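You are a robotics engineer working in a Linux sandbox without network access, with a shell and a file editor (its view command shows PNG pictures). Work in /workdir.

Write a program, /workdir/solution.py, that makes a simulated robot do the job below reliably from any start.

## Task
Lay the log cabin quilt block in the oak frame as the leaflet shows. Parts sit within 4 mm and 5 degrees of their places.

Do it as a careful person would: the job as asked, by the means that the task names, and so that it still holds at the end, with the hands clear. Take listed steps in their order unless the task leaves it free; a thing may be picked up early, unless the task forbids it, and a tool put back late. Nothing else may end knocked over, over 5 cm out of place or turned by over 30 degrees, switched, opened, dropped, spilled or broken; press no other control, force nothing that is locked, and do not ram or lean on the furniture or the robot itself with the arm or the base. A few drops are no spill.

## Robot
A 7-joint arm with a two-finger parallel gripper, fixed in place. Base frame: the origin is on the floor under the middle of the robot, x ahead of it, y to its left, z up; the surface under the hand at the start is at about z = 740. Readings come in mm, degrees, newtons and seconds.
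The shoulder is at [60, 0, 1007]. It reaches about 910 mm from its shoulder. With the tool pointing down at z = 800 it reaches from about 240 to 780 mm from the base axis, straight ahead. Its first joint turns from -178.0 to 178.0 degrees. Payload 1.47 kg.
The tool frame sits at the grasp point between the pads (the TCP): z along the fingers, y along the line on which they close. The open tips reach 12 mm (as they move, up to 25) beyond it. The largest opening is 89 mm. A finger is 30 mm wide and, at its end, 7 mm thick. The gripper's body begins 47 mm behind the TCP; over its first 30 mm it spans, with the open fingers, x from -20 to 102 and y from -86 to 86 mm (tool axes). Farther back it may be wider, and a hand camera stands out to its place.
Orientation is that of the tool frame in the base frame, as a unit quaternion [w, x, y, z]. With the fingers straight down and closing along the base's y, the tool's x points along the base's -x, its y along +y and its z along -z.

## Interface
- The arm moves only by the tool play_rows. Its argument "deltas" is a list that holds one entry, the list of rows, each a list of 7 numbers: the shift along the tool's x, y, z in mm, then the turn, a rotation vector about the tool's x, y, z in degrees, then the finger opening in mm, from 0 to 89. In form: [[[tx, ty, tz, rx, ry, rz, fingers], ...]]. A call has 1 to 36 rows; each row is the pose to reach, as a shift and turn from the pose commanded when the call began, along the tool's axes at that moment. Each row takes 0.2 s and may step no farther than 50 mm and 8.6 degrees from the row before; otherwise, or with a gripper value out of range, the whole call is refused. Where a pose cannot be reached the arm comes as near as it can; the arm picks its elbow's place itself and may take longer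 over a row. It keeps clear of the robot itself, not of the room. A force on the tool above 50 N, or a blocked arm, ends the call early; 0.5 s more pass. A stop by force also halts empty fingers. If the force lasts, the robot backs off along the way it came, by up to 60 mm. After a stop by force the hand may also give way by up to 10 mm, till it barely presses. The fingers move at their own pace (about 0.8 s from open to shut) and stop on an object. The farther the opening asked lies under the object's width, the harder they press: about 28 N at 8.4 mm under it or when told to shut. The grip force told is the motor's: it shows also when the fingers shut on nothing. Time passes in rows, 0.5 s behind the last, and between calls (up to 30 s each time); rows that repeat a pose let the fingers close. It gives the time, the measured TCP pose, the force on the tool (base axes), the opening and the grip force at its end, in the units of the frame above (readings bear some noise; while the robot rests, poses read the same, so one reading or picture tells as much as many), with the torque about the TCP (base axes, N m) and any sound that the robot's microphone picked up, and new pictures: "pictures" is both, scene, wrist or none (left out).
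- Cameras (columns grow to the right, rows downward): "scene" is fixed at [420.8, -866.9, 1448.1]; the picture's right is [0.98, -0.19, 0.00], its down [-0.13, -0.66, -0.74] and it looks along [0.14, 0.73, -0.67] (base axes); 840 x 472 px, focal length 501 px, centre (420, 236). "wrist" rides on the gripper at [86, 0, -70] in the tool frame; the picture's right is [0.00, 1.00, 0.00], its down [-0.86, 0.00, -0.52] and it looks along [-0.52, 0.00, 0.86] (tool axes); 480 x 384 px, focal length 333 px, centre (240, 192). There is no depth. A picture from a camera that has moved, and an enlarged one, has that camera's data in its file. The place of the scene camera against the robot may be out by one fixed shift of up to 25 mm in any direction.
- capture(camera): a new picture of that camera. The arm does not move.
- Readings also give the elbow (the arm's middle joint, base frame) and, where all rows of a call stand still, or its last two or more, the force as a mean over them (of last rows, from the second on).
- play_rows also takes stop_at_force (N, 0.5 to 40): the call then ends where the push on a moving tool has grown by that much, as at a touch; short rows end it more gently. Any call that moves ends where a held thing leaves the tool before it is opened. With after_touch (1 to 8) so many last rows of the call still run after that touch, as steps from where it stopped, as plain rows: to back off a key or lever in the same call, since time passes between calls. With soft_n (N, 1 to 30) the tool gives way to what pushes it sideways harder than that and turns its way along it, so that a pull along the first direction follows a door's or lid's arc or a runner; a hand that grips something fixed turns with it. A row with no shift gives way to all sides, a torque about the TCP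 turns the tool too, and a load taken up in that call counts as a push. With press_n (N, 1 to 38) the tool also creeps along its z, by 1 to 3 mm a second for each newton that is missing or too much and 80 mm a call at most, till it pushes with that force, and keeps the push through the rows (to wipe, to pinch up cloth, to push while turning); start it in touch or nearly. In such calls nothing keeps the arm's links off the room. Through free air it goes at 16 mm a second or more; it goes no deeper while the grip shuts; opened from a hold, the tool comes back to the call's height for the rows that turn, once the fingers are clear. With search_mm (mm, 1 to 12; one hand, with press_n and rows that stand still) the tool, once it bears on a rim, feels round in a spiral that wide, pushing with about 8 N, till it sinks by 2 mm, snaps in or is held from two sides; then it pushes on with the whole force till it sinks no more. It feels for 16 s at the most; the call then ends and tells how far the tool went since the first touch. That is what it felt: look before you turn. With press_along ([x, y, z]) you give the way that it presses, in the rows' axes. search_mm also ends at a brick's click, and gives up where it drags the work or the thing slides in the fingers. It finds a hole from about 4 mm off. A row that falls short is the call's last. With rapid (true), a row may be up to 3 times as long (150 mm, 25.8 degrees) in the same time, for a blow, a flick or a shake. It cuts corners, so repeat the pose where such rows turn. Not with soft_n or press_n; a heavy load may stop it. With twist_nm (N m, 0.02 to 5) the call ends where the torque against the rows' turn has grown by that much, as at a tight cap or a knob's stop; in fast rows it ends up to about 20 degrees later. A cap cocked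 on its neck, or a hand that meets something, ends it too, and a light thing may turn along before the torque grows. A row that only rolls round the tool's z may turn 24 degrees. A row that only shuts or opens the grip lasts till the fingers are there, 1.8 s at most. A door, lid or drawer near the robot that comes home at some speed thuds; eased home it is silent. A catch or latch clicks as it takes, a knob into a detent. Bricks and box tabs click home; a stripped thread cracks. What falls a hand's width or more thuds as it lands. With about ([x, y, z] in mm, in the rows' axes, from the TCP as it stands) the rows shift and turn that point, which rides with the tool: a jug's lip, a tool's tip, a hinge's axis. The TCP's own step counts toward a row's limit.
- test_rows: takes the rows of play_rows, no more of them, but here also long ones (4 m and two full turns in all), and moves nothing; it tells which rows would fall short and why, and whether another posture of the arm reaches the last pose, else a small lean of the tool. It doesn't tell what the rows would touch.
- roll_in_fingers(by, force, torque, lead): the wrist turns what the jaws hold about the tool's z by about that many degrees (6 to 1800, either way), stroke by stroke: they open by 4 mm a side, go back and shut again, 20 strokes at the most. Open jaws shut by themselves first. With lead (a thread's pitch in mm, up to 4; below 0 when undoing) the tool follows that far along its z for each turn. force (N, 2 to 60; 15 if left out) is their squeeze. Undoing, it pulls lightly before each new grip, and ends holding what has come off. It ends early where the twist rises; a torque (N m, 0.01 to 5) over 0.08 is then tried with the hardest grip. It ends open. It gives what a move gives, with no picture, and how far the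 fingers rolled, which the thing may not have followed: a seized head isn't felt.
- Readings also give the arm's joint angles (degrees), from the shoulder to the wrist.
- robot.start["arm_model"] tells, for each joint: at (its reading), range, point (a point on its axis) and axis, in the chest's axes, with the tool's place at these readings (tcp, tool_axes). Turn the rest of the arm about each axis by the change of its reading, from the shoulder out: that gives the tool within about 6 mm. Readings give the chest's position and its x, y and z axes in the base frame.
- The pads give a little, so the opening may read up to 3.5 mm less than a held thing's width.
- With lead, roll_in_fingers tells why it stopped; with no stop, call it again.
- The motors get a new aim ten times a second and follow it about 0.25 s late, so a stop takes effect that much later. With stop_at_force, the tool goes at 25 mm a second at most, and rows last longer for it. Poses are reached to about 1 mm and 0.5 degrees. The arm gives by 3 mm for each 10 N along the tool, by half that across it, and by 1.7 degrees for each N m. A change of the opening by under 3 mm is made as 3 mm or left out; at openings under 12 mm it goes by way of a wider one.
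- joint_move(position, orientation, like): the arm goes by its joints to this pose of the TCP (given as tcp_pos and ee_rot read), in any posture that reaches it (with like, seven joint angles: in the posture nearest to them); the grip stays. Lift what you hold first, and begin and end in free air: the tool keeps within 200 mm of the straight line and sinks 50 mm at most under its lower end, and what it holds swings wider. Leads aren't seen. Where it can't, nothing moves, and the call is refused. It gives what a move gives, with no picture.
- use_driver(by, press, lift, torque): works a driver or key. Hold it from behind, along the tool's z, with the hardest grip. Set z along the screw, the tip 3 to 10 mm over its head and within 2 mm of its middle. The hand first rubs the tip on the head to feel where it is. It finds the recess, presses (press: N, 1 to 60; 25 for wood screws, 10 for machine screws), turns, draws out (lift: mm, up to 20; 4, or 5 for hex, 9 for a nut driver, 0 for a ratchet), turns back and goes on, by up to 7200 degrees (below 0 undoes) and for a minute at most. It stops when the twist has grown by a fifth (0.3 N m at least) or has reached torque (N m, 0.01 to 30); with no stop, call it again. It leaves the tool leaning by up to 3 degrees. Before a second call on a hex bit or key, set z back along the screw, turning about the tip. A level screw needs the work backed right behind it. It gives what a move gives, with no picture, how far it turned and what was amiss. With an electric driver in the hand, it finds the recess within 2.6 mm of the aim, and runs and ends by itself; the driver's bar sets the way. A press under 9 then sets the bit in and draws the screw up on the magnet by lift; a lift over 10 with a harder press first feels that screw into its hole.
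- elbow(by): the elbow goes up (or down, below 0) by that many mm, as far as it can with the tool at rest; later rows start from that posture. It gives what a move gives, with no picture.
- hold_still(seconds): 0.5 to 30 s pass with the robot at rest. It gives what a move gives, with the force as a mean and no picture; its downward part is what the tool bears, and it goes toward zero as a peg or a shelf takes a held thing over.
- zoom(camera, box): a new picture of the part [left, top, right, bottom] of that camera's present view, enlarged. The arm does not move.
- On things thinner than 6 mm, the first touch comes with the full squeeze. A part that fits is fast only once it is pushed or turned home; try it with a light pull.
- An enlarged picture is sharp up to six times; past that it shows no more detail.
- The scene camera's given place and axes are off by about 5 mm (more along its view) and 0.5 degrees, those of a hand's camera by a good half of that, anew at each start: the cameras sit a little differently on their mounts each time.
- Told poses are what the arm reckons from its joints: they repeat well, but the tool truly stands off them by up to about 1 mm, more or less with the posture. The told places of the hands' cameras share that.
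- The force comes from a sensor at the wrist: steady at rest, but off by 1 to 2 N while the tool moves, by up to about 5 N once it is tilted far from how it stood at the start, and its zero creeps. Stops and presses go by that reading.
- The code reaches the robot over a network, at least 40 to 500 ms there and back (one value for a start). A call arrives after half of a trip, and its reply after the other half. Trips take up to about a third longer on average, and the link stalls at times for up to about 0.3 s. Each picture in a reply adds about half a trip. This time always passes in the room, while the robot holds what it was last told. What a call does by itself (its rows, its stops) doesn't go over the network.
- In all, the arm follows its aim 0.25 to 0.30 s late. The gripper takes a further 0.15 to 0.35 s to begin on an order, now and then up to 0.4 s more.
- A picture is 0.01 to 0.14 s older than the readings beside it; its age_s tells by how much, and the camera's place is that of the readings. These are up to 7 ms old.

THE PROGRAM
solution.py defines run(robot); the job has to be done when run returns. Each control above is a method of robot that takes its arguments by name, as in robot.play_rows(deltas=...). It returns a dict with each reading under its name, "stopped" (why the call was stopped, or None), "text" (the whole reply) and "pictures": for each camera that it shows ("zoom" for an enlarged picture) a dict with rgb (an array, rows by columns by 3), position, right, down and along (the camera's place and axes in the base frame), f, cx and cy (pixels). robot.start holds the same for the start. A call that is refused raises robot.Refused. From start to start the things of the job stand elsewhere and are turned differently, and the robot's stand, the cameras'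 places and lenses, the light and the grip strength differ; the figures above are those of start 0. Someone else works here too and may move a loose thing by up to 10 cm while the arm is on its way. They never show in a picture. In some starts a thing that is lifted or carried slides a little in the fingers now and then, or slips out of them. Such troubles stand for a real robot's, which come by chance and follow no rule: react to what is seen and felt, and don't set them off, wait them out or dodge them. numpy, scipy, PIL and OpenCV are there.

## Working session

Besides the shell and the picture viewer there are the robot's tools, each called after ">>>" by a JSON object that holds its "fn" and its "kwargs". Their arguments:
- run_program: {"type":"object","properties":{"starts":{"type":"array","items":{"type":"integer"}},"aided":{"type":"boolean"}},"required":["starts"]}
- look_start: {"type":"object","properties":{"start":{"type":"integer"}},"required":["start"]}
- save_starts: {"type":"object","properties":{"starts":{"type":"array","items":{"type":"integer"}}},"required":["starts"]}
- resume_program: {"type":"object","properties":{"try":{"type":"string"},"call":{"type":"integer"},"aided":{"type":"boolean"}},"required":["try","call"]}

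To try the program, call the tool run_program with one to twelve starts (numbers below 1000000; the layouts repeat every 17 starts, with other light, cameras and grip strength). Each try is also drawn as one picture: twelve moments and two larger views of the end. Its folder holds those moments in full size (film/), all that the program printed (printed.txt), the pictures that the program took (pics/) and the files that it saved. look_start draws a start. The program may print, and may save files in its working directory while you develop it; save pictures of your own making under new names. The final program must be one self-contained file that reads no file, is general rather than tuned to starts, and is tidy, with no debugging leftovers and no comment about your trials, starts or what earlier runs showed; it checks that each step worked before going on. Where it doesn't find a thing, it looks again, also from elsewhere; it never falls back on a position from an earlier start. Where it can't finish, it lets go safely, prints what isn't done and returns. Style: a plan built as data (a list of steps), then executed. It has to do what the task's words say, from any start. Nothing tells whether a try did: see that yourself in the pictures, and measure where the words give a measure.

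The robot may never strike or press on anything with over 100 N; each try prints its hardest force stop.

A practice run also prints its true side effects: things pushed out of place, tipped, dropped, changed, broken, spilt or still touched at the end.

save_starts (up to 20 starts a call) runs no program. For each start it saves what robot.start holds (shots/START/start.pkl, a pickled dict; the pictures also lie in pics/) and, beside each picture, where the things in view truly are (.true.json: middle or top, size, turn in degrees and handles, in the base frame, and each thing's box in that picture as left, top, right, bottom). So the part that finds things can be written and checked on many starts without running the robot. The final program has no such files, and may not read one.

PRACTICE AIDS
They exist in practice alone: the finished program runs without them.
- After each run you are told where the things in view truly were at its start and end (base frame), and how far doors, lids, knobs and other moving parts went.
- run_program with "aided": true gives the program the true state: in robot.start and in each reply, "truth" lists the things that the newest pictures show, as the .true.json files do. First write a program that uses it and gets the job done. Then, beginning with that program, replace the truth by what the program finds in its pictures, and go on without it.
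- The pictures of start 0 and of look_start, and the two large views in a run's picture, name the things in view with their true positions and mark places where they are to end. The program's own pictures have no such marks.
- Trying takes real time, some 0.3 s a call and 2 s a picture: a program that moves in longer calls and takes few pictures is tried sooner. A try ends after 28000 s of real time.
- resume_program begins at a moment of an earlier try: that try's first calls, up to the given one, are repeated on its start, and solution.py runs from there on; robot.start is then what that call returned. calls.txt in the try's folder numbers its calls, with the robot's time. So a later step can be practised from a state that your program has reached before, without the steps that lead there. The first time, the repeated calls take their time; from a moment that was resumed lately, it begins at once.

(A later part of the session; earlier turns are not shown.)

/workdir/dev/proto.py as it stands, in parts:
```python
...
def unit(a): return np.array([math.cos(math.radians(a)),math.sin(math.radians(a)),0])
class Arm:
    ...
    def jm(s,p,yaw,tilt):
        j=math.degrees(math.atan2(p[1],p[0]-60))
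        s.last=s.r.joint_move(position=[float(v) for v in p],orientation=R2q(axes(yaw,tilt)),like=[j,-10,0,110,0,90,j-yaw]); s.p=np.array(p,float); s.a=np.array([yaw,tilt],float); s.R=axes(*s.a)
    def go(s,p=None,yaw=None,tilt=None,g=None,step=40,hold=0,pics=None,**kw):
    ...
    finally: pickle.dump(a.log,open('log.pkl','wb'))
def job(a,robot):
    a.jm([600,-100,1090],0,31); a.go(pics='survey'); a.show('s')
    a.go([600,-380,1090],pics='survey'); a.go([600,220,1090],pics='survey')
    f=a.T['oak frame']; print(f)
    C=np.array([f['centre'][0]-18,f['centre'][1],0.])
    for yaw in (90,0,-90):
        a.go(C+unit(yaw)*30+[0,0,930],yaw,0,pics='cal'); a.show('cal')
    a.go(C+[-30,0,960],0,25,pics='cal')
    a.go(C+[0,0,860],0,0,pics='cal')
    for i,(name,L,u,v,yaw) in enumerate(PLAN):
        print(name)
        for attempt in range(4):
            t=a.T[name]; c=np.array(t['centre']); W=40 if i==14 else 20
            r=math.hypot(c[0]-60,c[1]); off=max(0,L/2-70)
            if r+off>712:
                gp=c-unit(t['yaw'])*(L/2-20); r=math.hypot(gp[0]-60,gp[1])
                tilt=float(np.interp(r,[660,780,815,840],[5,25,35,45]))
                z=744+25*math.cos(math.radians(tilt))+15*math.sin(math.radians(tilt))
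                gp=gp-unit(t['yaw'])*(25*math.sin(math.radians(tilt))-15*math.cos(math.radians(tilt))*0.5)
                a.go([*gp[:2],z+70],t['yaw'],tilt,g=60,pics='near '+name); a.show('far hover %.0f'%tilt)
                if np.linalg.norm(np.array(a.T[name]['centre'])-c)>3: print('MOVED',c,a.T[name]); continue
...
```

>>> {"fn": "run_program", "kwargs": {"starts": [0], "aided": true}}

```text
start 0: the program ran to its end; ended at 634 s after 370 calls; force stops 0; side effects: none; picture: runs/005_start0/film.png
truly, at the start (base frame, mm): red square middle [546.0, -507.0, 748.0], turned 26.0 degrees; short yellow strip middle [549.0, 207.0, 748.0], turned 6.0 degrees; long yellow strip middle [573.0, -444.0, 748.0], turned -12.0 degrees; short teal strip middle [545.0, 76.0, 748.0], turned 25.0 degrees; long teal strip middle [692.0, -273.0, 748.0], turned 24.0 degrees; short white strip middle [881.0, 185.0, 748.0], turned -8.0 degrees; long white strip middle [700.0, 137.0, 748.0], turned 0.0 degrees; short green strip middle [596.0, 322.0, 748.0], turned 22.0 degrees; long green strip middle [737.0, -345.0, 748.0], turned -3.0 degrees; short pink strip middle [503.0, -332.0, 748.0], turned -1.0 degrees; long pink strip middle [669.0, -394.0, 748.0], turned -2.0 degrees; short blue strip middle [556.0, 141.0, 748.0], turned -8.0 degrees; long blue strip middle [742.0, 249.0, 748.0], turned 0.0 degrees; short orange strip middle [548.0, -277.0, 748.0], turned -12.0 degrees; long orange strip middle [715.0, 61.0, 748.0], turned 15.0 degrees; oak frame middle [648.0, -100.0, 750.0], turned -90.0 degrees
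truly, at the end (base frame, mm): 
0.1] w 32.7 0.1 
   shut 576.8 [549.2, 236.9, 802.1] dp [ 0.2 29.9 33.1] dR [ 2.9  2.  -1.8] F [-0.2, -0.2, -0.1] w 0.0 22.5 
   lift 578.1 [548.2, 235.1, 843.5] dp [-0.8 28.1 33.5] dR [ 2.9  2.  -1.8] F [-0.2, 0.0, -0.4] w 0.0 22.7 
    [549.0, 207.0, 748.0] 6.0 0
red square
   down 586.9 [567.8, -476.5, 777.0] dp [21.8 30.5  0. ] dR [ 2.2  2.7 -1.8] F [-0.3, -0.1, 0.7] w 53.1 0.3 stopped in row 4: the force on the tool changed by as much as was asked; the commanded pose now lies on the ro
   shut 588.6 [567.9, -476.3, 776.5] dp [21.9 30.7 -0.5] dR [ 2.2  2.7 -1.8] F [-0.4, -0.2, -0.4] w 0.0 17.2 
   lift 589.7 [567.0, -478.4, 809.5] dp [21.  28.6 -0.5] dR [ 2.2  2.7 -1.8] F [-0.4, -0.2, -0.8] w 0.0 17.1 
    [545.0, -507.0, 748.0] 27.0 0
   down 596.2 [566.5, -477.2, 777.3] dp [21.5 29.8  0. ] dR [ 2.   2.8 -1.9] F [-0.1, -0.2, 0.3] w 52.8 0.4 stopped in row 4: the force on the tool changed by as much as was asked; the commanded pose now lies on the ro
   shut 597.9 [567.0, -477.1, 779.3] dp [22.  29.9  2. ] dR [ 1.9  2.9 -1.7] F [-0.8, 0.1, 3.2] w 0.0 20.5 
   lift 598.9 [566.7, -478.0, 810.5] dp [21.7 29.   0.5] dR [ 1.8  2.9 -1.7] F [-0.4, 0.2, -0.6] w 0.0 21.0 
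    [544.0, -507.0, 748.0] 28.0 0
   down 605.3 [565.7, -477.3, 776.7] dp [21.7 29.7  0. ] dR [ 2.   2.8 -1.8] F [-0.6, 0.0, 0.5] w 53.1 0.2 stopped in row 4: the force on the tool changed by as much as was asked; the commanded pose now lies on the ro
   shut 607.0 [565.7, -477.8, 779.6] dp [21.7 29.2  2.9] dR [ 2.   2.9 -1.8] F [-2.2, 0.4, 5.1] w 0.0 20.5 
   lift 608.0 [565.3, -478.2, 809.4] dp [21.3 28.8 -0.6] dR [ 2.   2.9 -1.9] F [-0.4, -0.5, -0.5] w 0.0 19.6 
    [544.0, -509.0, 748.0] 28.0 0
   down 613.9 [566.4, -478.5, 772.0] dp [22.4 30.5 -0.5] dR [ 1.9  2.8 -1.8] F [-0.3, -0.5, -0.4] w 52.8 0.1 
   shut 615.5 [566.4, -478.6, 772.5] dp [22.4 30.4  0. ] dR [ 1.9  2.8 -1.8] F [-0.4, -0.4, 0.3] w 20.1 28.7 
   lift 616.6 [564.9, -479.6, 809.3] dp [20.9 29.4 -0.7] dR [ 1.9  2.8 -1.8] F [-0.2, -0.3, -0.3] w 20.1 27.7 
    [544.0, -509.0, 748.0] 28.0 0
   carry 620.4 [627.8, -61.0, 833.5] dp [ 7.8 29.  23.5] dR [ 2.9  1.6 -1.8] F [-0.1, -0.8, -0.6] w 20.1 27.5 
    [544.0, -509.0, 748.0] 28.0 0
   hover 621.4 [627.9, -59.5, 827.7] dp [ 7.9 30.5 24.2] dR [ 3.1  1.7 -1.9] F [-0.1, -0.4, -0.4] w 20.1 27.8 
SHIFT -76.0
   set, want 784.5 626.8 [704.6, -56.3, 806.2] dp [ 8.6 33.7 25.7] dR [ 3.1  1.7 -1.9] F [-0.3, -0.5, -0.1] w 20.1 28.2 
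    [544.0, -509.0, 748.0] 28.0 0 want [620. -90.   0.]
```

```bash
cd /workdir; cut -c1-200 runs/005_start0/printed.txt | head -48; grep -n STOP runs/005_start0/printed.txt | cut -c1-400 | head
```

```text
   s 4.8 [599.9, -100.0, 1090.0] dp [-0.1  0.   0. ] dR [ 0.1 -0.1  0.1] F [-2.3, 0.3, 0.9] w 88.8 0.1 
{'name': 'oak frame', 'centre': [648.0, -100.0, 750.0], 'size': [221.0, 256.0, 20.0], 'yaw': -90.0, 'tilt': 0, 'foot_top_z': [740.0, 760.0]}
   cal 15.4 [629.6, -70.1, 929.9] dp [-0.4 -0.1 -0.1] dR [ 0.2  0.1 -0. ] F [-0.1, 0.0, 0.1] w 88.8 0.1 
   cal 18.7 [660.2, -99.4, 930.3] dp [0.2 0.6 0.3] dR [0.1 0.1 0. ] F [0.0, 0.0, 0.1] w 88.8 0.1 
   cal 21.9 [629.9, -129.4, 930.2] dp [-0.1  0.6  0.2] dR [ 0.  -0.2  0.2] F [-0.1, 0.1, 0.1] w 88.8 0.1 
long orange strip
   down 33.5 [734.2, 66.5, 768.2] dp [-0.1  0.3 -0.8] dR [0.1 0.  0.2] F [0.0, 0.1, 0.4] w 33.3 0.0 
   shut 35.0 [734.4, 66.4, 769.0] dp [0.1 0.2 0. ] dR [0.1 0.  0.2] F [0.0, 0.2, 0.2] w 19.5 28.0 
   lift 36.3 [734.7, 65.5, 810.7] dp [ 0.4 -0.7  0.7] dR [0.1 0.  0.2] F [-0.3, -0.1, -0.3] w 19.5 27.6 
    [715.0, 60.0, 789.0] 15.0 0
   carry 39.0 [698.9, -79.7, 810.0] dp [-0.1  0.3  0. ] dR [ 0.1  0.2 -0.2] F [0.0, 0.4, 0.0] w 19.5 28.2 
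    [699.0, -100.0, 789.0] 90.0 0
   hover 40.0 [699.4, -79.9, 799.8] dp [ 0.4  0.1 -0.2] dR [ 0.2 -0.  -0. ] F [-0.1, -0.5, 0.0] w 19.5 27.6 
   set, want 781.0 44.1 [699.9, -80.2, 781.2] dp [ 0.9 -0.2  0. ] dR [ 0.1  0.1 -0. ] F [0.0, 0.0, 0.5] w 19.5 28.1 stopped in row 16: the force on the tool changed by as much as was asked; the comman
   behind 49.7 [678.1, -100.3, 784.4] dp [ 0.1 -0.3  0. ] dR [ 0.2 -0.  -0. ] F [-0.2, 0.1, 0.6] w 0.0 22.7 stopped in row 4: the force on the tool changed by as much as was asked; the commanded pose 
   pushed 53.1 [695.2, -100.2, 784.6] dp [ 0.  -0.2  0.2] dR [ 0.1  0.1 -0. ] F [-0.6, 0.1, 0.2] w 0.0 22.7 stopped in row 14: the force on the tool changed by as much as was asked; the commanded pose
    [711.0, -100.0, 760.0] 90.0 0 want [ 710. -100.    0.]
short orange strip
   down 63.2 [557.5, -279.3, 768.7] dp [-0.3 -0.2 -0.3] dR [ 0.1 -0.2 -0.1] F [0.0, -0.2, 0.1] w 32.7 0.1 
   shut 64.7 [557.4, -279.3, 768.8] dp [-0.4 -0.2 -0.2] dR [-0.  -0.2 -0.1] F [-0.2, 0.1, 1.3] w 19.5 27.2 
   lift 65.9 [557.3, -279.6, 810.3] dp [-0.5 -0.5  0.3] dR [ 0.1 -0.2 -0.1] F [0.0, -0.3, -0.2] w 19.5 28.5 
    [548.0, -278.0, 790.0] -12.0 0
   carry 67.7 [629.8, -169.4, 809.9] dp [-0.2 -0.4 -0.1] dR [-0.1  0.   0.2] F [-0.2, -0.3, -0.3] w 19.5 27.3 
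    [621.0, -169.0, 789.0] 0.0 0
   hover 68.6 [630.3, -168.7, 800.4] dp [0.3 0.3 0.4] dR [-0.1  0.1  0.1] F [0.0, -0.2, -0.1] w 19.5 28.3 
   set, want 781.0 72.7 [630.4, -168.8, 780.9] dp [0.4 0.2 0. ] dR [-0.1 -0.1  0.1] F [0.2, -0.1, 0.7] w 19.5 27.8 stopped in row 15: the force on the tool changed by as much as was asked; the command
   behind 78.9 [620.3, -148.1, 784.4] dp [ 0.3 -0.1  0. ] dR [-0.1 -0.1  0.1] F [-0.2, -0.2, 0.8] w 0.0 22.9 stopped in row 4: the force on the tool changed by as much as was asked; the commanded pose
   pushed 82.4 [620.1, -164.9, 784.7] dp [0.1 0.  0.3] dR [ 0.  -0.1  0.2] F [-0.1, 0.0, 0.1] w 0.0 22.9 stopped in row 14: the force on the tool changed by as much as was asked; the commanded pose no
    [621.0, -181.0, 760.0] 0.0 0 want [ 620. -180.    0.]
long blue strip
   far hover 7 89.1 [686.8, 248.1, 840.9] dp [ 0.3 -0.9  0.3] dR [ 0.1 -0.   0. ] F [-0.5, -0.3, 0.3] w 60.1 0.1 
   down 92.7 [686.4, 249.7, 770.7] dp [-0.1  0.7  0.1] dR [ 0.1 -0.   0. ] F [-0.4, -0.1, 0.1] w 32.7 0.0 
   shut 94.2 [686.5, 249.6, 770.8] dp [-0.   0.6  0.2] dR [0.1 0.1 0. ] F [-0.4, -0.1, 0.1] w 20.1 28.0 
   lift 95.3 [686.4, 249.9, 810.5] dp [-0.1  0.9 -0.1] dR [ 0.1 -0.1  0. ] F [-0.5, -0.3, -0.7] w 20.1 28.1 
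    {'name': 'long blue strip', 'centre': [742.0, 250.0, 788.0], 'size': [160.0, 20.0, 16.0], 'yaw': 0.0, 'tilt': 0, 'foot_top_z': [779.0, 796.0]}
   carry 99.5 [400.0, -139.6, 811.0] dp [0.  0.4 0.4] dR [ 0.1 -0.   0.1] F [-0.4, -0.1, -0.2] w 20.1 27.7 
    {'name': 'long blue strip', 'centre': [455.0, -140.0, 788.0], 'size': [160.0, 20.0, 16.0], 'yaw': 0.0, 'tilt': 0, 'foot_top_z': [780.0, 796.0]}
   put 102.7 [399.3, -138.9, 773.4] dp [-0.7  1.1  0. ] dR [0.1 0.3 0. ] F [-0.5, 0.0, 0.2] w 19.5 28.6 stopped in row 5: the force on the tool changed by as much as was asked; the commanded pose now 
   down 110.1 [464.7, -137.7, 768.8] dp [-0.3  1.3 -0.2] dR [ 0.  -0.1  0.1] F [-0.1, -0.2, 0.2] w 33.3 0.0 
   shut 111.6 [464.5, -138.9, 768.9] dp [-0.5  0.1 -0.1] dR [ 0.  -0.1  0.1] F [-0.2, -0.1, 0.2] w 19.5 27.8 
   lift 112.9 [464.9, -138.7, 810.5] dp [-0.1  0.3  0.5] dR [ 0.  -0.1  0.1] F [0.0, -0.3, -0.5] w 19.5 28.0 
    [455.0, -139.0, 801.0] 0.0 8
   carry 116.0 [560.8, -78.9, 810.1] dp [-0.2  1.1  0.1] dR [-0.  -0.2  0.2] F [-0.2, -0.3, -0.1] w 19.5 28.0 
    [561.0, -89.0, 800.0] 90.0 8
   hover 117.1 [561.4, -79.2, 799.9] dp [ 0.4  0.8 -0.1] dR [-0.  -0.2  0.2] F [-0.2, -0.4, -0.3] w 19.5 27.3 
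   set, want 781.0 121.2 [560.9, -79.7, 780.6] dp [-0.1  0.3  0. ] dR [-0.  -0.2  0.2] F [-0.1, -0.5, 0.2] w 19.5 28.0 stopped in row 15: the force on the tool changed by as much as was asked; the com
   behind 127.2 [581.7, -89.4, 788.5] dp [-0.3  0.6  0. ] dR [-0.  -0.2  0.2] F [0.0, -0.4, 0.9] w 0.0 20.2 stopped in row 4: the force on the tool changed by as much as was asked; the commanded pose 
   pushed 131.0 [564.2, -89.4, 789.7] dp [0.  0.6 1.2] dR [-0.4 -0.2  0.2] F [1.8, -0.3, 1.2] w 0.0 21.1 stopped in row 15: the force on the tool changed by as much as was asked; the commanded pose no
125:STOP 297.2 stopped in row 1: the held thing left the tool; the commanded pose is now the measured one
```

```bash
cd /workdir; sed -n '112,132p' runs/005_start0/printed.txt | cut -c1-170; python3 - <<'EOF'
import pickle,numpy as np
from PIL import Image
L=pickle.load(open('runs/005_start0/log.pkl','rb'))
print([ (i,l['tag']) for i,l in enumerate(L)][:66])
def im(i):
    p=L[i]['pictures']; return (p.get('wrist') or p.get('zoom'))['rgb']
ids=[1,2,3,4,7,8,9,10,12,13,14,19]
Image.fromarray(np.vstack([np.hstack([im(i) for i in ids[k:k+3]]) for k in (0,3,6,9)])).save('/tmp/a.png')
EOF
```

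```text
   behind 266.6 [600.8, -91.7, 802.7] dp [-1.2 -1.7  0. ] dR [ 0.2  0.2 -0.2] F [-0.2, 0.0, 0.0] w 19.5 28.0 stopped in row 2: the force on the tool changed by as much as
   pushed 270.3 [579.7, -92.2, 803.0] dp [-0.3 -2.2  0.3] dR [ 0.1  0.1 -0.2] F [0.0, -0.2, -0.2] w 19.5 27.2 
    [582.0, -90.0, 768.0] 79.0 8 want [570. -90.   0.]
short green strip
   down 283.0 [595.7, 319.9, 768.3] dp [-0.3 -2.1 -0.7] dR [ 0.  0. -0.] F [-0.1, -0.2, -0.2] w 32.3 0.0 
   shut 284.5 [595.8, 319.9, 768.6] dp [-0.2 -2.1 -0.4] dR [ 0.  0. -0.] F [0.0, -0.1, -0.2] w 20.1 27.7 
   lift 285.8 [595.8, 320.3, 810.0] dp [-0.2 -1.7  0. ] dR [ 0.  0. -0.] F [0.2, -0.4, -1.0] w 19.5 28.2 
    [597.0, 321.0, 789.0] 22.0 0
   carry 289.2 [631.1, -25.4, 814.5] dp [ 1.1 25.6  4.5] dR [ 2.5  0.3 -0.9] F [1.4, 29.9, 4.2] w 20.1 28.0 
    [632.0, -24.0, 794.0] 0.0 3
   hover 290.1 [633.0, -24.8, 810.1] dp [ 3.  26.2 10.1] dR [ 2.5  0.6 -1. ] F [0.1, 30.7, 12.6] w 20.1 27.5 
SHIFT 4.0
   set, want 781.0 292.5 [630.8, -23.8, 810.6] dp [ 4.8 27.2  0. ] dR [ 2.7  1.  -0.8] F [0.3, 2.9, -0.1] w 20.1 28.3 stopped in row 2: the force on the tool changed by a
STOP 297.2 stopped in row 1: the held thing left the tool; the commanded pose is now the measured one
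   behind 297.2 [637.6, -39.4, 808.0] dp [ 7.6 32.6  0. ] dR [ 3.1  1.6 -1.8] F [-0.1, 0.0, 0.7] w 0.0 21.1 stopped in row 1: the held thing left the tool; the commanded 
   pushed 300.9 [637.0, -17.7, 808.3] dp [ 7.  32.3  0.3] dR [ 3.   1.6 -1.7] F [-0.1, -0.4, -0.6] w 0.0 21.4 
    [633.0, -7.0, 770.0] 0.0 90 want [630. -40.   0.]
long white strip
   down 311.2 [702.3, 173.6, 781.3] dp [ 2.3 36.6 12.3] dR [ 2.8  1.6 -1.8] F [-0.1, -0.1, -0.2] w 32.7 0.0 
   shut 312.7 [702.2, 173.5, 781.3] dp [ 2.2 36.5 12.3] dR [ 2.8  1.6 -1.8] F [-0.3, -0.1, -0.4] w 0.0 23.0 
   lift 314.0 [701.6, 170.7, 822.6] dp [ 1.6 33.7 12.6] dR [ 2.9  1.6 -1.8] F [-0.1, -0.1, -0.6] w 0.0 22.8 
[(0, 'start'), (1, 'survey'), (2, 'survey'), (3, 'survey'), (4, 'cal'), (5, 'cal'), (6, 'cal'), (7, 'cal'), (8, 'cal'), (9, 'near long orange strip'), (10, 'held long orange strip'), (11, 'held long orange strip'), (12, 'hover long orange strip'), (13, 'hoverzoom long orange strip'), (14, 'laid long orange strip'), (15, 'near short orange strip'), (16, 'held short orange strip'), (17, 'held short orange strip'), (18, 'hover short orange strip'), (19, 'hoverzoom short orange strip'), (20, 'laid short orange strip'), (21, 'near long blue strip'), (22, 'held long blue strip'), (23, 'held long blue strip'), (24, 'put'), (25, 'near long blue strip'), (26, 'held long blue strip'), (27, 'held long blue strip'), (28, 'hover long blue strip'), (29, 'hoverzoom long blue strip'), (30, 'laid long blue strip'), (31, 'near short blue strip'), (32, 'held short blue strip'), (33, 'held short blue strip'), (34, 'hover short blue strip'), (35, 'hoverzoom short blue strip'), (36, 'laid short blue strip'), (37, 'near long pink strip'), (38, 'held long pink strip'), (39, 'held long pink strip'), (40, 'put'), (41, 'near long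 pink strip'), (42, 'held long pink strip'), (43, 'held long pink strip'), (44, 'hover long pink strip'), (45, 'hoverzoom long pink strip'), (46, 'laid long pink strip'), (47, 'near short pink strip'), (48, 'held short pink strip'), (49, 'held short pink strip'), (50, 'hover short pink strip'), (51, 'hoverzoom short pink strip'), (52, 'laid short pink strip'), (53, 'near long green strip'), (54, 'held long green strip'), (55, 'held long green strip'), (56, 'put'), (57, 'near long green strip'), (58, 'held long green strip'), (59, 'held long green strip'), (60, 'hover long green strip'), (61, 'hoverzoom long green strip'), (62, 'laid long green strip'), (63, 'near short green strip'), (64, 'held short green strip'), (65, 'held short green strip')]
```

View /tmp/a.png

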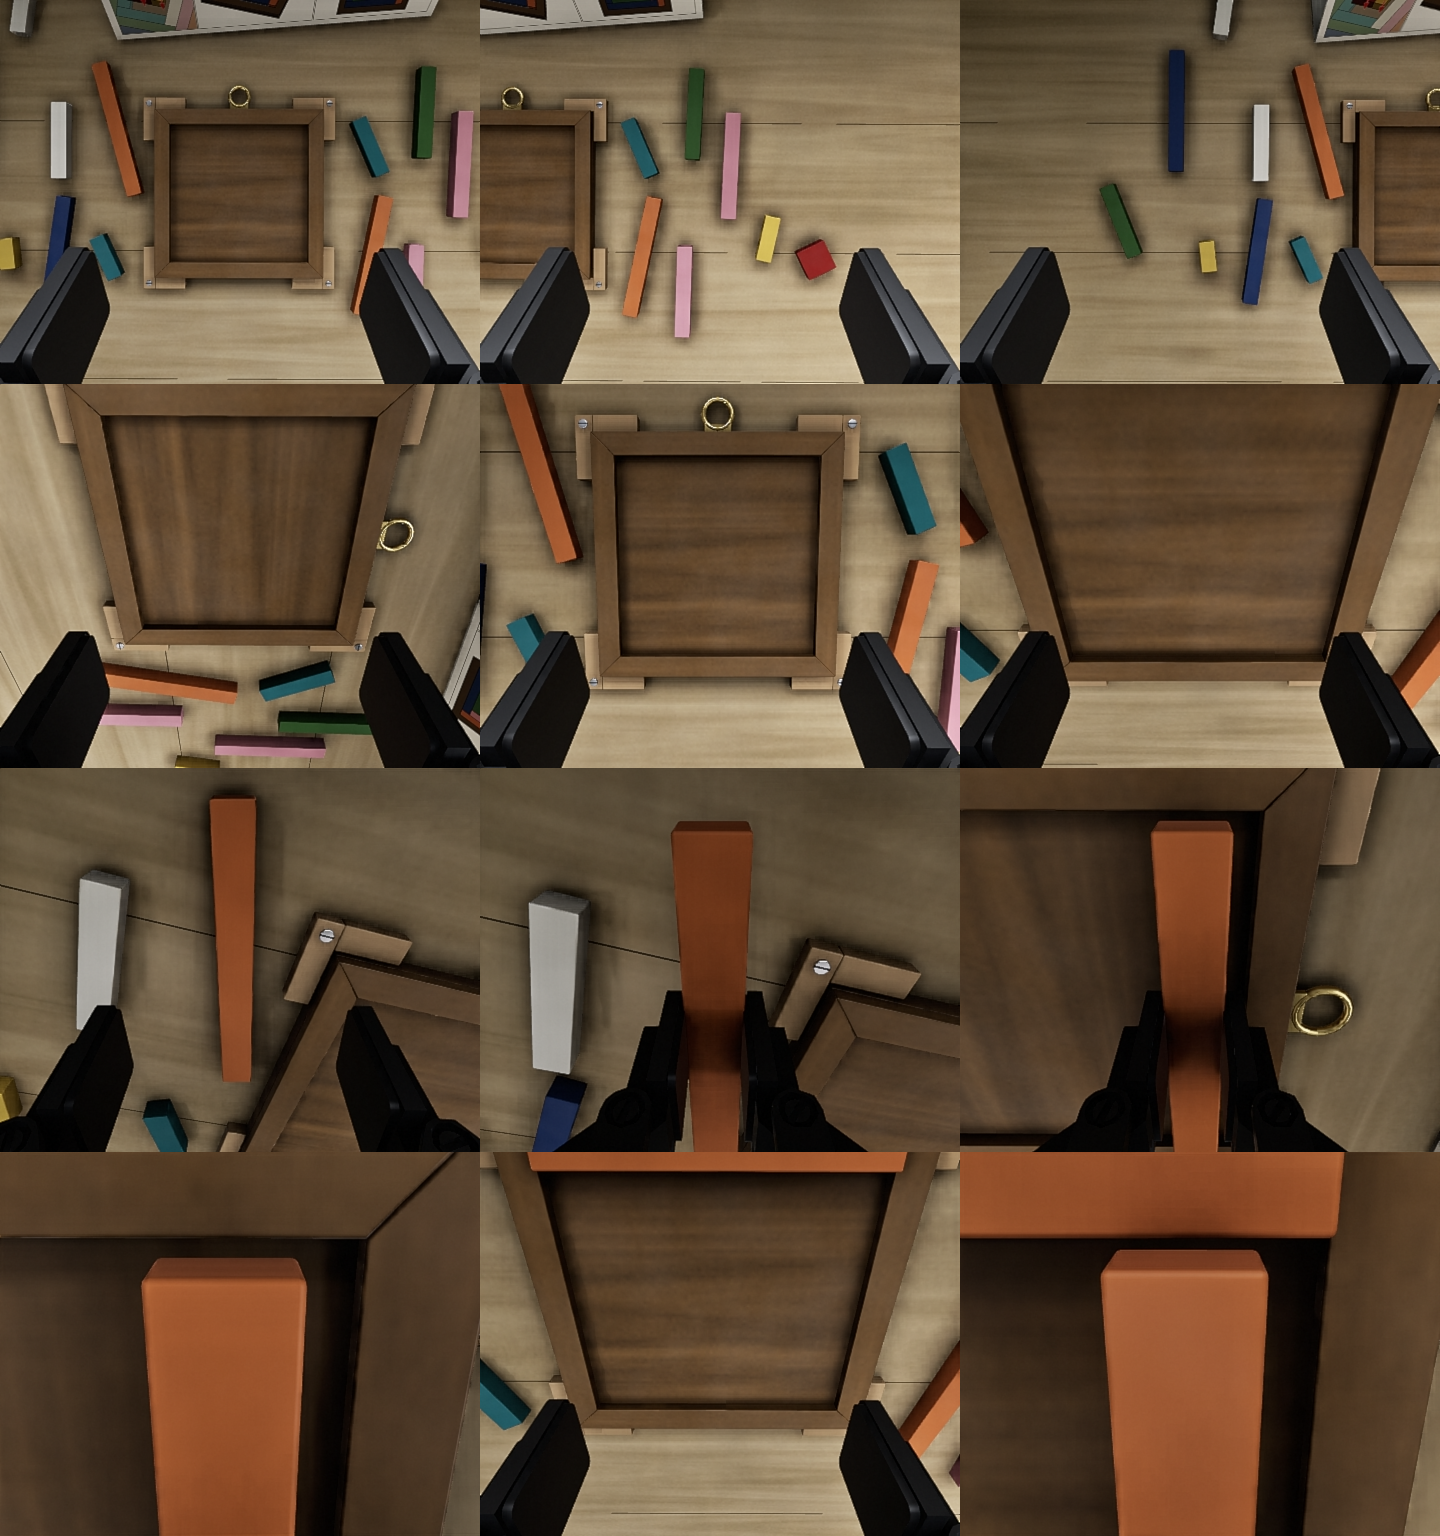

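```bash
cd /workdir; grep -E "^(long|short|red)|set, want|want \[" runs/005_start0/printed.txt | cut -c1-90 | head -21; cat > dev/t1.py <<'EOF'
import pickle,numpy as np,cv2,math
from scipy.optimize import least_squares
from scipy.spatial.transform import Rotation as Rot
from scipy.ndimage import map_coordinates
from PIL import Image
L=pickle.load(open('runs/005_start0/log.pkl','rb'))
def pic(i):
    p=L[i]['pictures']; return p.get('zoom') or p.get('wrist')
def proj(p,X,e):
    A=np.array([p['right'],p['down'],p['along']]).T
    d=((X-p['position'])@A-e[:3])@Rot.from_rotvec(e[3:6]).as_matrix()
    return np.stack([p['cx']+p['f']*d[:,0]/d[:,2],p['cy']+p['f']*d[:,1]/d[:,2]],1)
def model(x):
    cx,cy,yaw,ho,hi=x[:5]; out=[]
    for h in (ho,hi):
        for k in range(4):
            a=yaw+k*math.pi/2; n=np.array([math.cos(a),math.sin(a),0]); t=np.array([-n[1],n[0],0])
            s=np.linspace(-60,60,25)
            out.append(np.array([cx,cy,760])+n*h+s[:,None]*t)
    return np.array(out)
ids=[1,4,5,6,7,8]
x=np.array([630,-100,0,110.5,90.5,0,0,0,0,0,0.])
for rng in (7,4,2.5,2):
    obs=[]
    for i in ids:
        p=pic(i); im=cv2.GaussianBlur(np.log(p['rgb'].astype('f4').mean(2)+10),(0,0),0.6)
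        M=model(x)
        for k in range(8):
            uv=proj(p,M[k],x[5:]); t=uv[-1]-uv[0]; t/=np.linalg.norm(t); n=np.array([-t[1],t[0]])
            s=np.arange(-rng,rng+.01,.1); P=uv[:,None]+s[None,:,None]*n
            v=cv2.GaussianBlur(p['rgb'].astype('f4').mean(2),(0,0),0.7)
            v=map_coordinates(v,[P[...,1]-.5,P[...,0]-.5],order=3,mode='nearest')
            g=np.abs(np.gradient(v,axis=1)); j=g.argmax(1)
            ok=(j>0)&(j<len(s)-1)&(uv[:,0]>5)&(uv[:,0]<475)&(uv[:,1]>5)&(uv[:,1]<379)
            obs.append((i,k,ok,n,uv@n+s[j]))
    def res(x):
        M=model(x); return np.concatenate([(proj(pic(i),M[k],x[5:])@n-d)[ok] for i,k,ok,n,d in obs])
    r=least_squares(res,x,loss='cauchy',f_scale=0.4,x_scale=[1,1,.01,1,1,1,1,1,.01,.01,.01]); x=r.x
    print(x[:5].round(2),x[5:8].round(2),np.degrees(x[8:]).round(2),np.median(np.abs(r.fun)))
M=model(x)
for i in ids: print(i,[round(float(np.median((proj(pic(i),M[k],x[5:])@n-d)[ok])),2) if ok.sum()>5 else None for ii,k,ok,n,d in obs if ii==i])
np.save('/tmp/e.npy',x)
im=np.hstack([pic(30)['rgb'],pic(36)['rgb']])
Image.fromarray(np.vstack([im,np.hstack([pic(52)['rgb'],pic(51)['rgb']])])).resize((1440,1152),Image.BICUBIC).save('/tmp/a.png')
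print({k:v for k,v in pic(13).items() if k!='rgb'})
EOF
python3 dev/t1.py
```

```text
long orange strip
   set, want 781.0 44.1 [699.9, -80.2, 781.2] dp [ 0.9 -0.2  0. ] dR [ 0.1  0.1 -0. ] F [0
    [711.0, -100.0, 760.0] 90.0 0 want [ 710. -100.    0.]
short orange strip
   set, want 781.0 72.7 [630.4, -168.8, 780.9] dp [0.4 0.2 0. ] dR [-0.1 -0.1  0.1] F [0.2
    [621.0, -181.0, 760.0] 0.0 0 want [ 620. -180.    0.]
long blue strip
   set, want 781.0 121.2 [560.9, -79.7, 780.6] dp [-0.1  0.3  0. ] dR [-0.  -0.2  0.2] F [
    [549.0, -91.0, 760.0] 90.0 0 want [550. -90.   0.]
short blue strip
   set, want 781.0 149.2 [629.2, -30.7, 795.9] dp [-0.8  0.3  0. ] dR [0.2 0.1 0.3] F [-1.
    [629.0, -30.0, 760.0] -2.0 0 want [630. -20.   0.]
long pink strip
   set, want 781.0 191.0 [678.4, -99.6, 796.7] dp [-0.6 -1.6  0. ] dR [0.  0.2 0.3] F [0.1
    [656.0, -100.0, 768.0] 95.0 7 want [ 690. -100.    0.]
short pink strip
   set, want 781.0 219.1 [619.8, -150.7, 799.5] dp [-0.2 -1.7  0. ] dR [0.1 0.2 0.1] F [-0
    [620.0, -145.0, 773.0] 7.0 14 want [ 620. -160.    0.]
long green strip
   set, want 781.0 261.8 [580.4, -91.2, 800.8] dp [-0.6 -1.2  0. ] dR [-0.2 -0.5  0.4] F [
    [582.0, -90.0, 768.0] 79.0 8 want [570. -90.   0.]
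[630.24 -99.44  -0.   109.9   90.47] [2.21 1.62 0.98] [-0.21 -0.07 -0.12] 0.20859125269035417
[630.24 -99.45  -0.   109.91  90.46] [2.19 1.59 0.98] [-0.22 -0.06 -0.1 ] 0.1954226207525096
[630.24 -99.46  -0.   109.89  90.45] [2.18 1.61 1.02] [-0.21 -0.06 -0.09] 0.199250175294015
[630.24 -99.46  -0.   109.88  90.44] [2.19 1.61 1.04] [-0.21 -0.06 -0.09] 0.19990932724411437
1 [-0.01, 0.2, 0.0, -0.4, 0.09, -0.3, 0.5, -0.3]
4 [0.09, None, 0.31, 0.0, -0.01, -0.2, -0.09, 0.2]
5 [None, 0.1, -0.3, -0.3, 0.4, -0.1, 0.2, -0.1]
6 [-0.05, 0.1, 0.4, None, -0.1, -0.1, 0.1, 0.01]
7 [0.3, -0.1, -0.1, -0.05, 0.5, -0.2, -0.5, 0.2]
8 [None, 0.01, 0.21, -0.19, None, 0.0, 0.4, -0.1]
{'position': array([699.5,   7. , 869.6]), 'right': array([ 1.    , -0.0015, -0.0015]), 'down': array([-5.000e-04, -8.559e-01,  5.171e-01]), 'along': array([-0.0021, -0.5171, -0.8559]), 'f': 666.3, 'cx': 240.0, 'cy': 384.0, 'age_s': 0.032}
```

View /tmp/a.png

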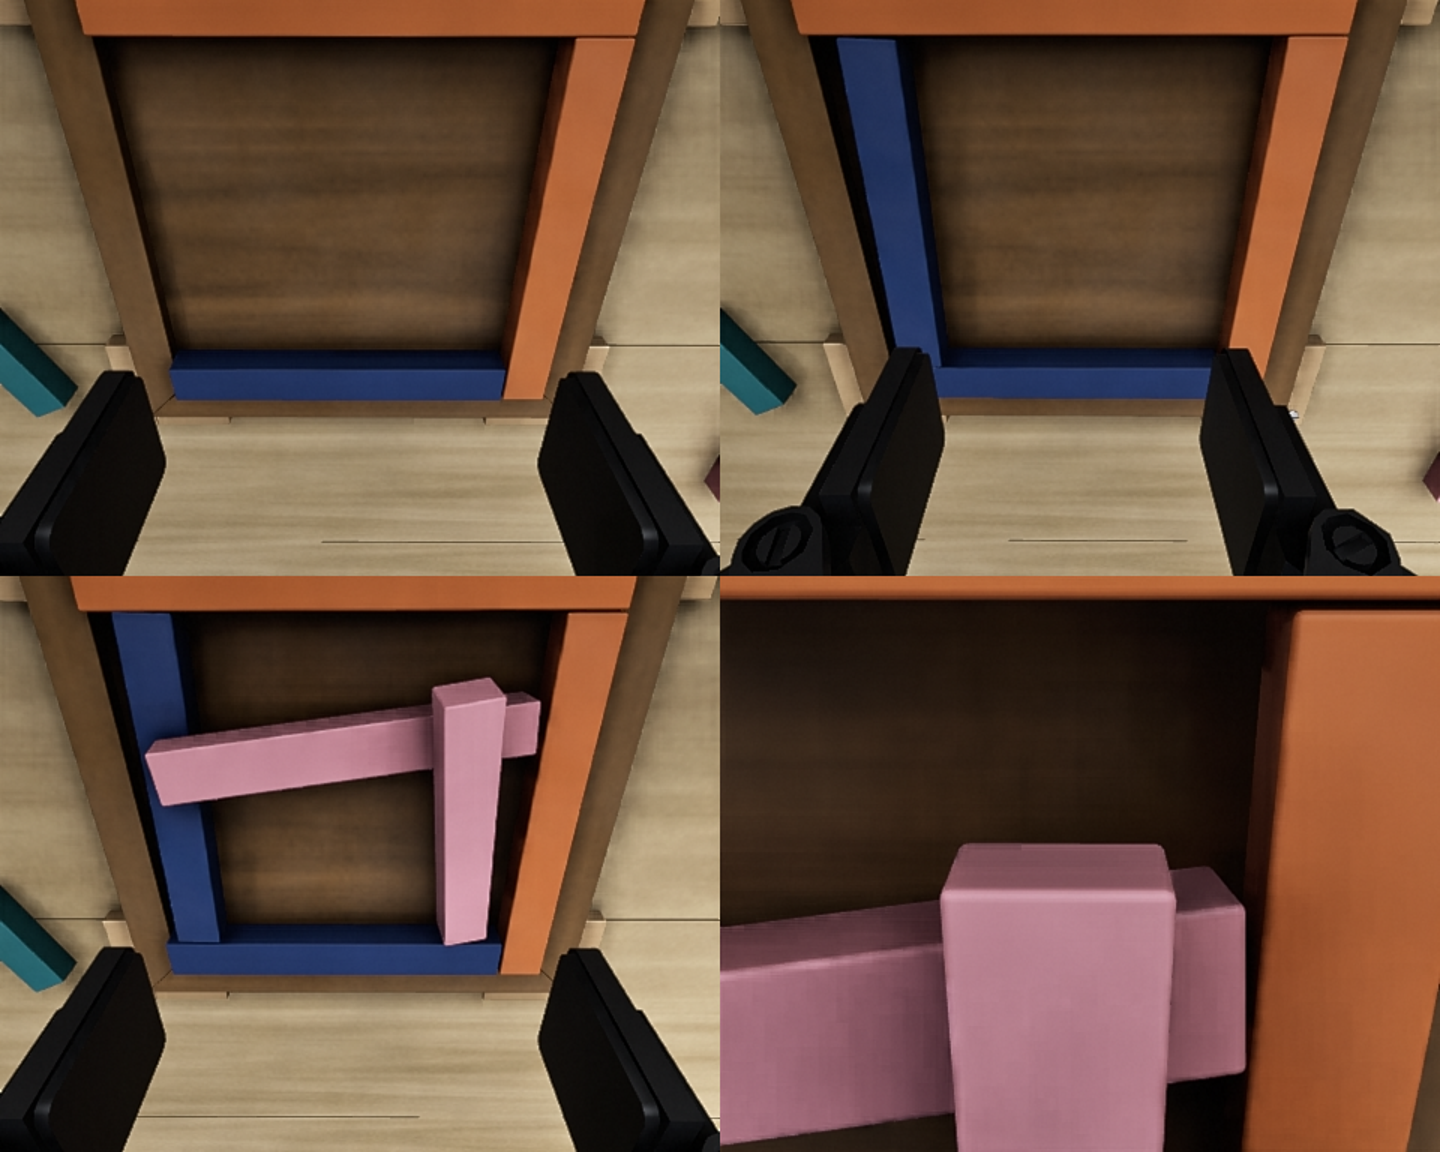

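```bash
cd /workdir; python3 - <<'EOF'
s=open('dev/proto.py').read()
s=s[:s.index('def job(')]+'''def job(a,robot):
    a.jm([630,-100,1130],0,31); a.go(hold=1,pics='survey')
    a.go([630,-380,1130],hold=1,pics='survey'); a.go([630,200,1130],hold=1,pics='survey')
    C=np.array([630,-100,0.])
    for yaw in (90,0,-90):
        a.go(C+unit(yaw)*10+[0,0,930],yaw,8,hold=1,pics='cal')
    a.go(C+[-30,0,900],0,31,hold=1,pics='cal')
    for name,L in (('short yellow strip',40),('short orange strip',160)):
        t=a.T[name]; c=np.array(t['centre'])
        a.go([*c[:2],850],t['yaw'],0,hold=1,pics='near '+name)
        a.go([*c[:2],900])
    a.go([450,-100,1000],0,0)
'''
open('solution.py','w').write(s)
EOF
```

```text
(no output)
```

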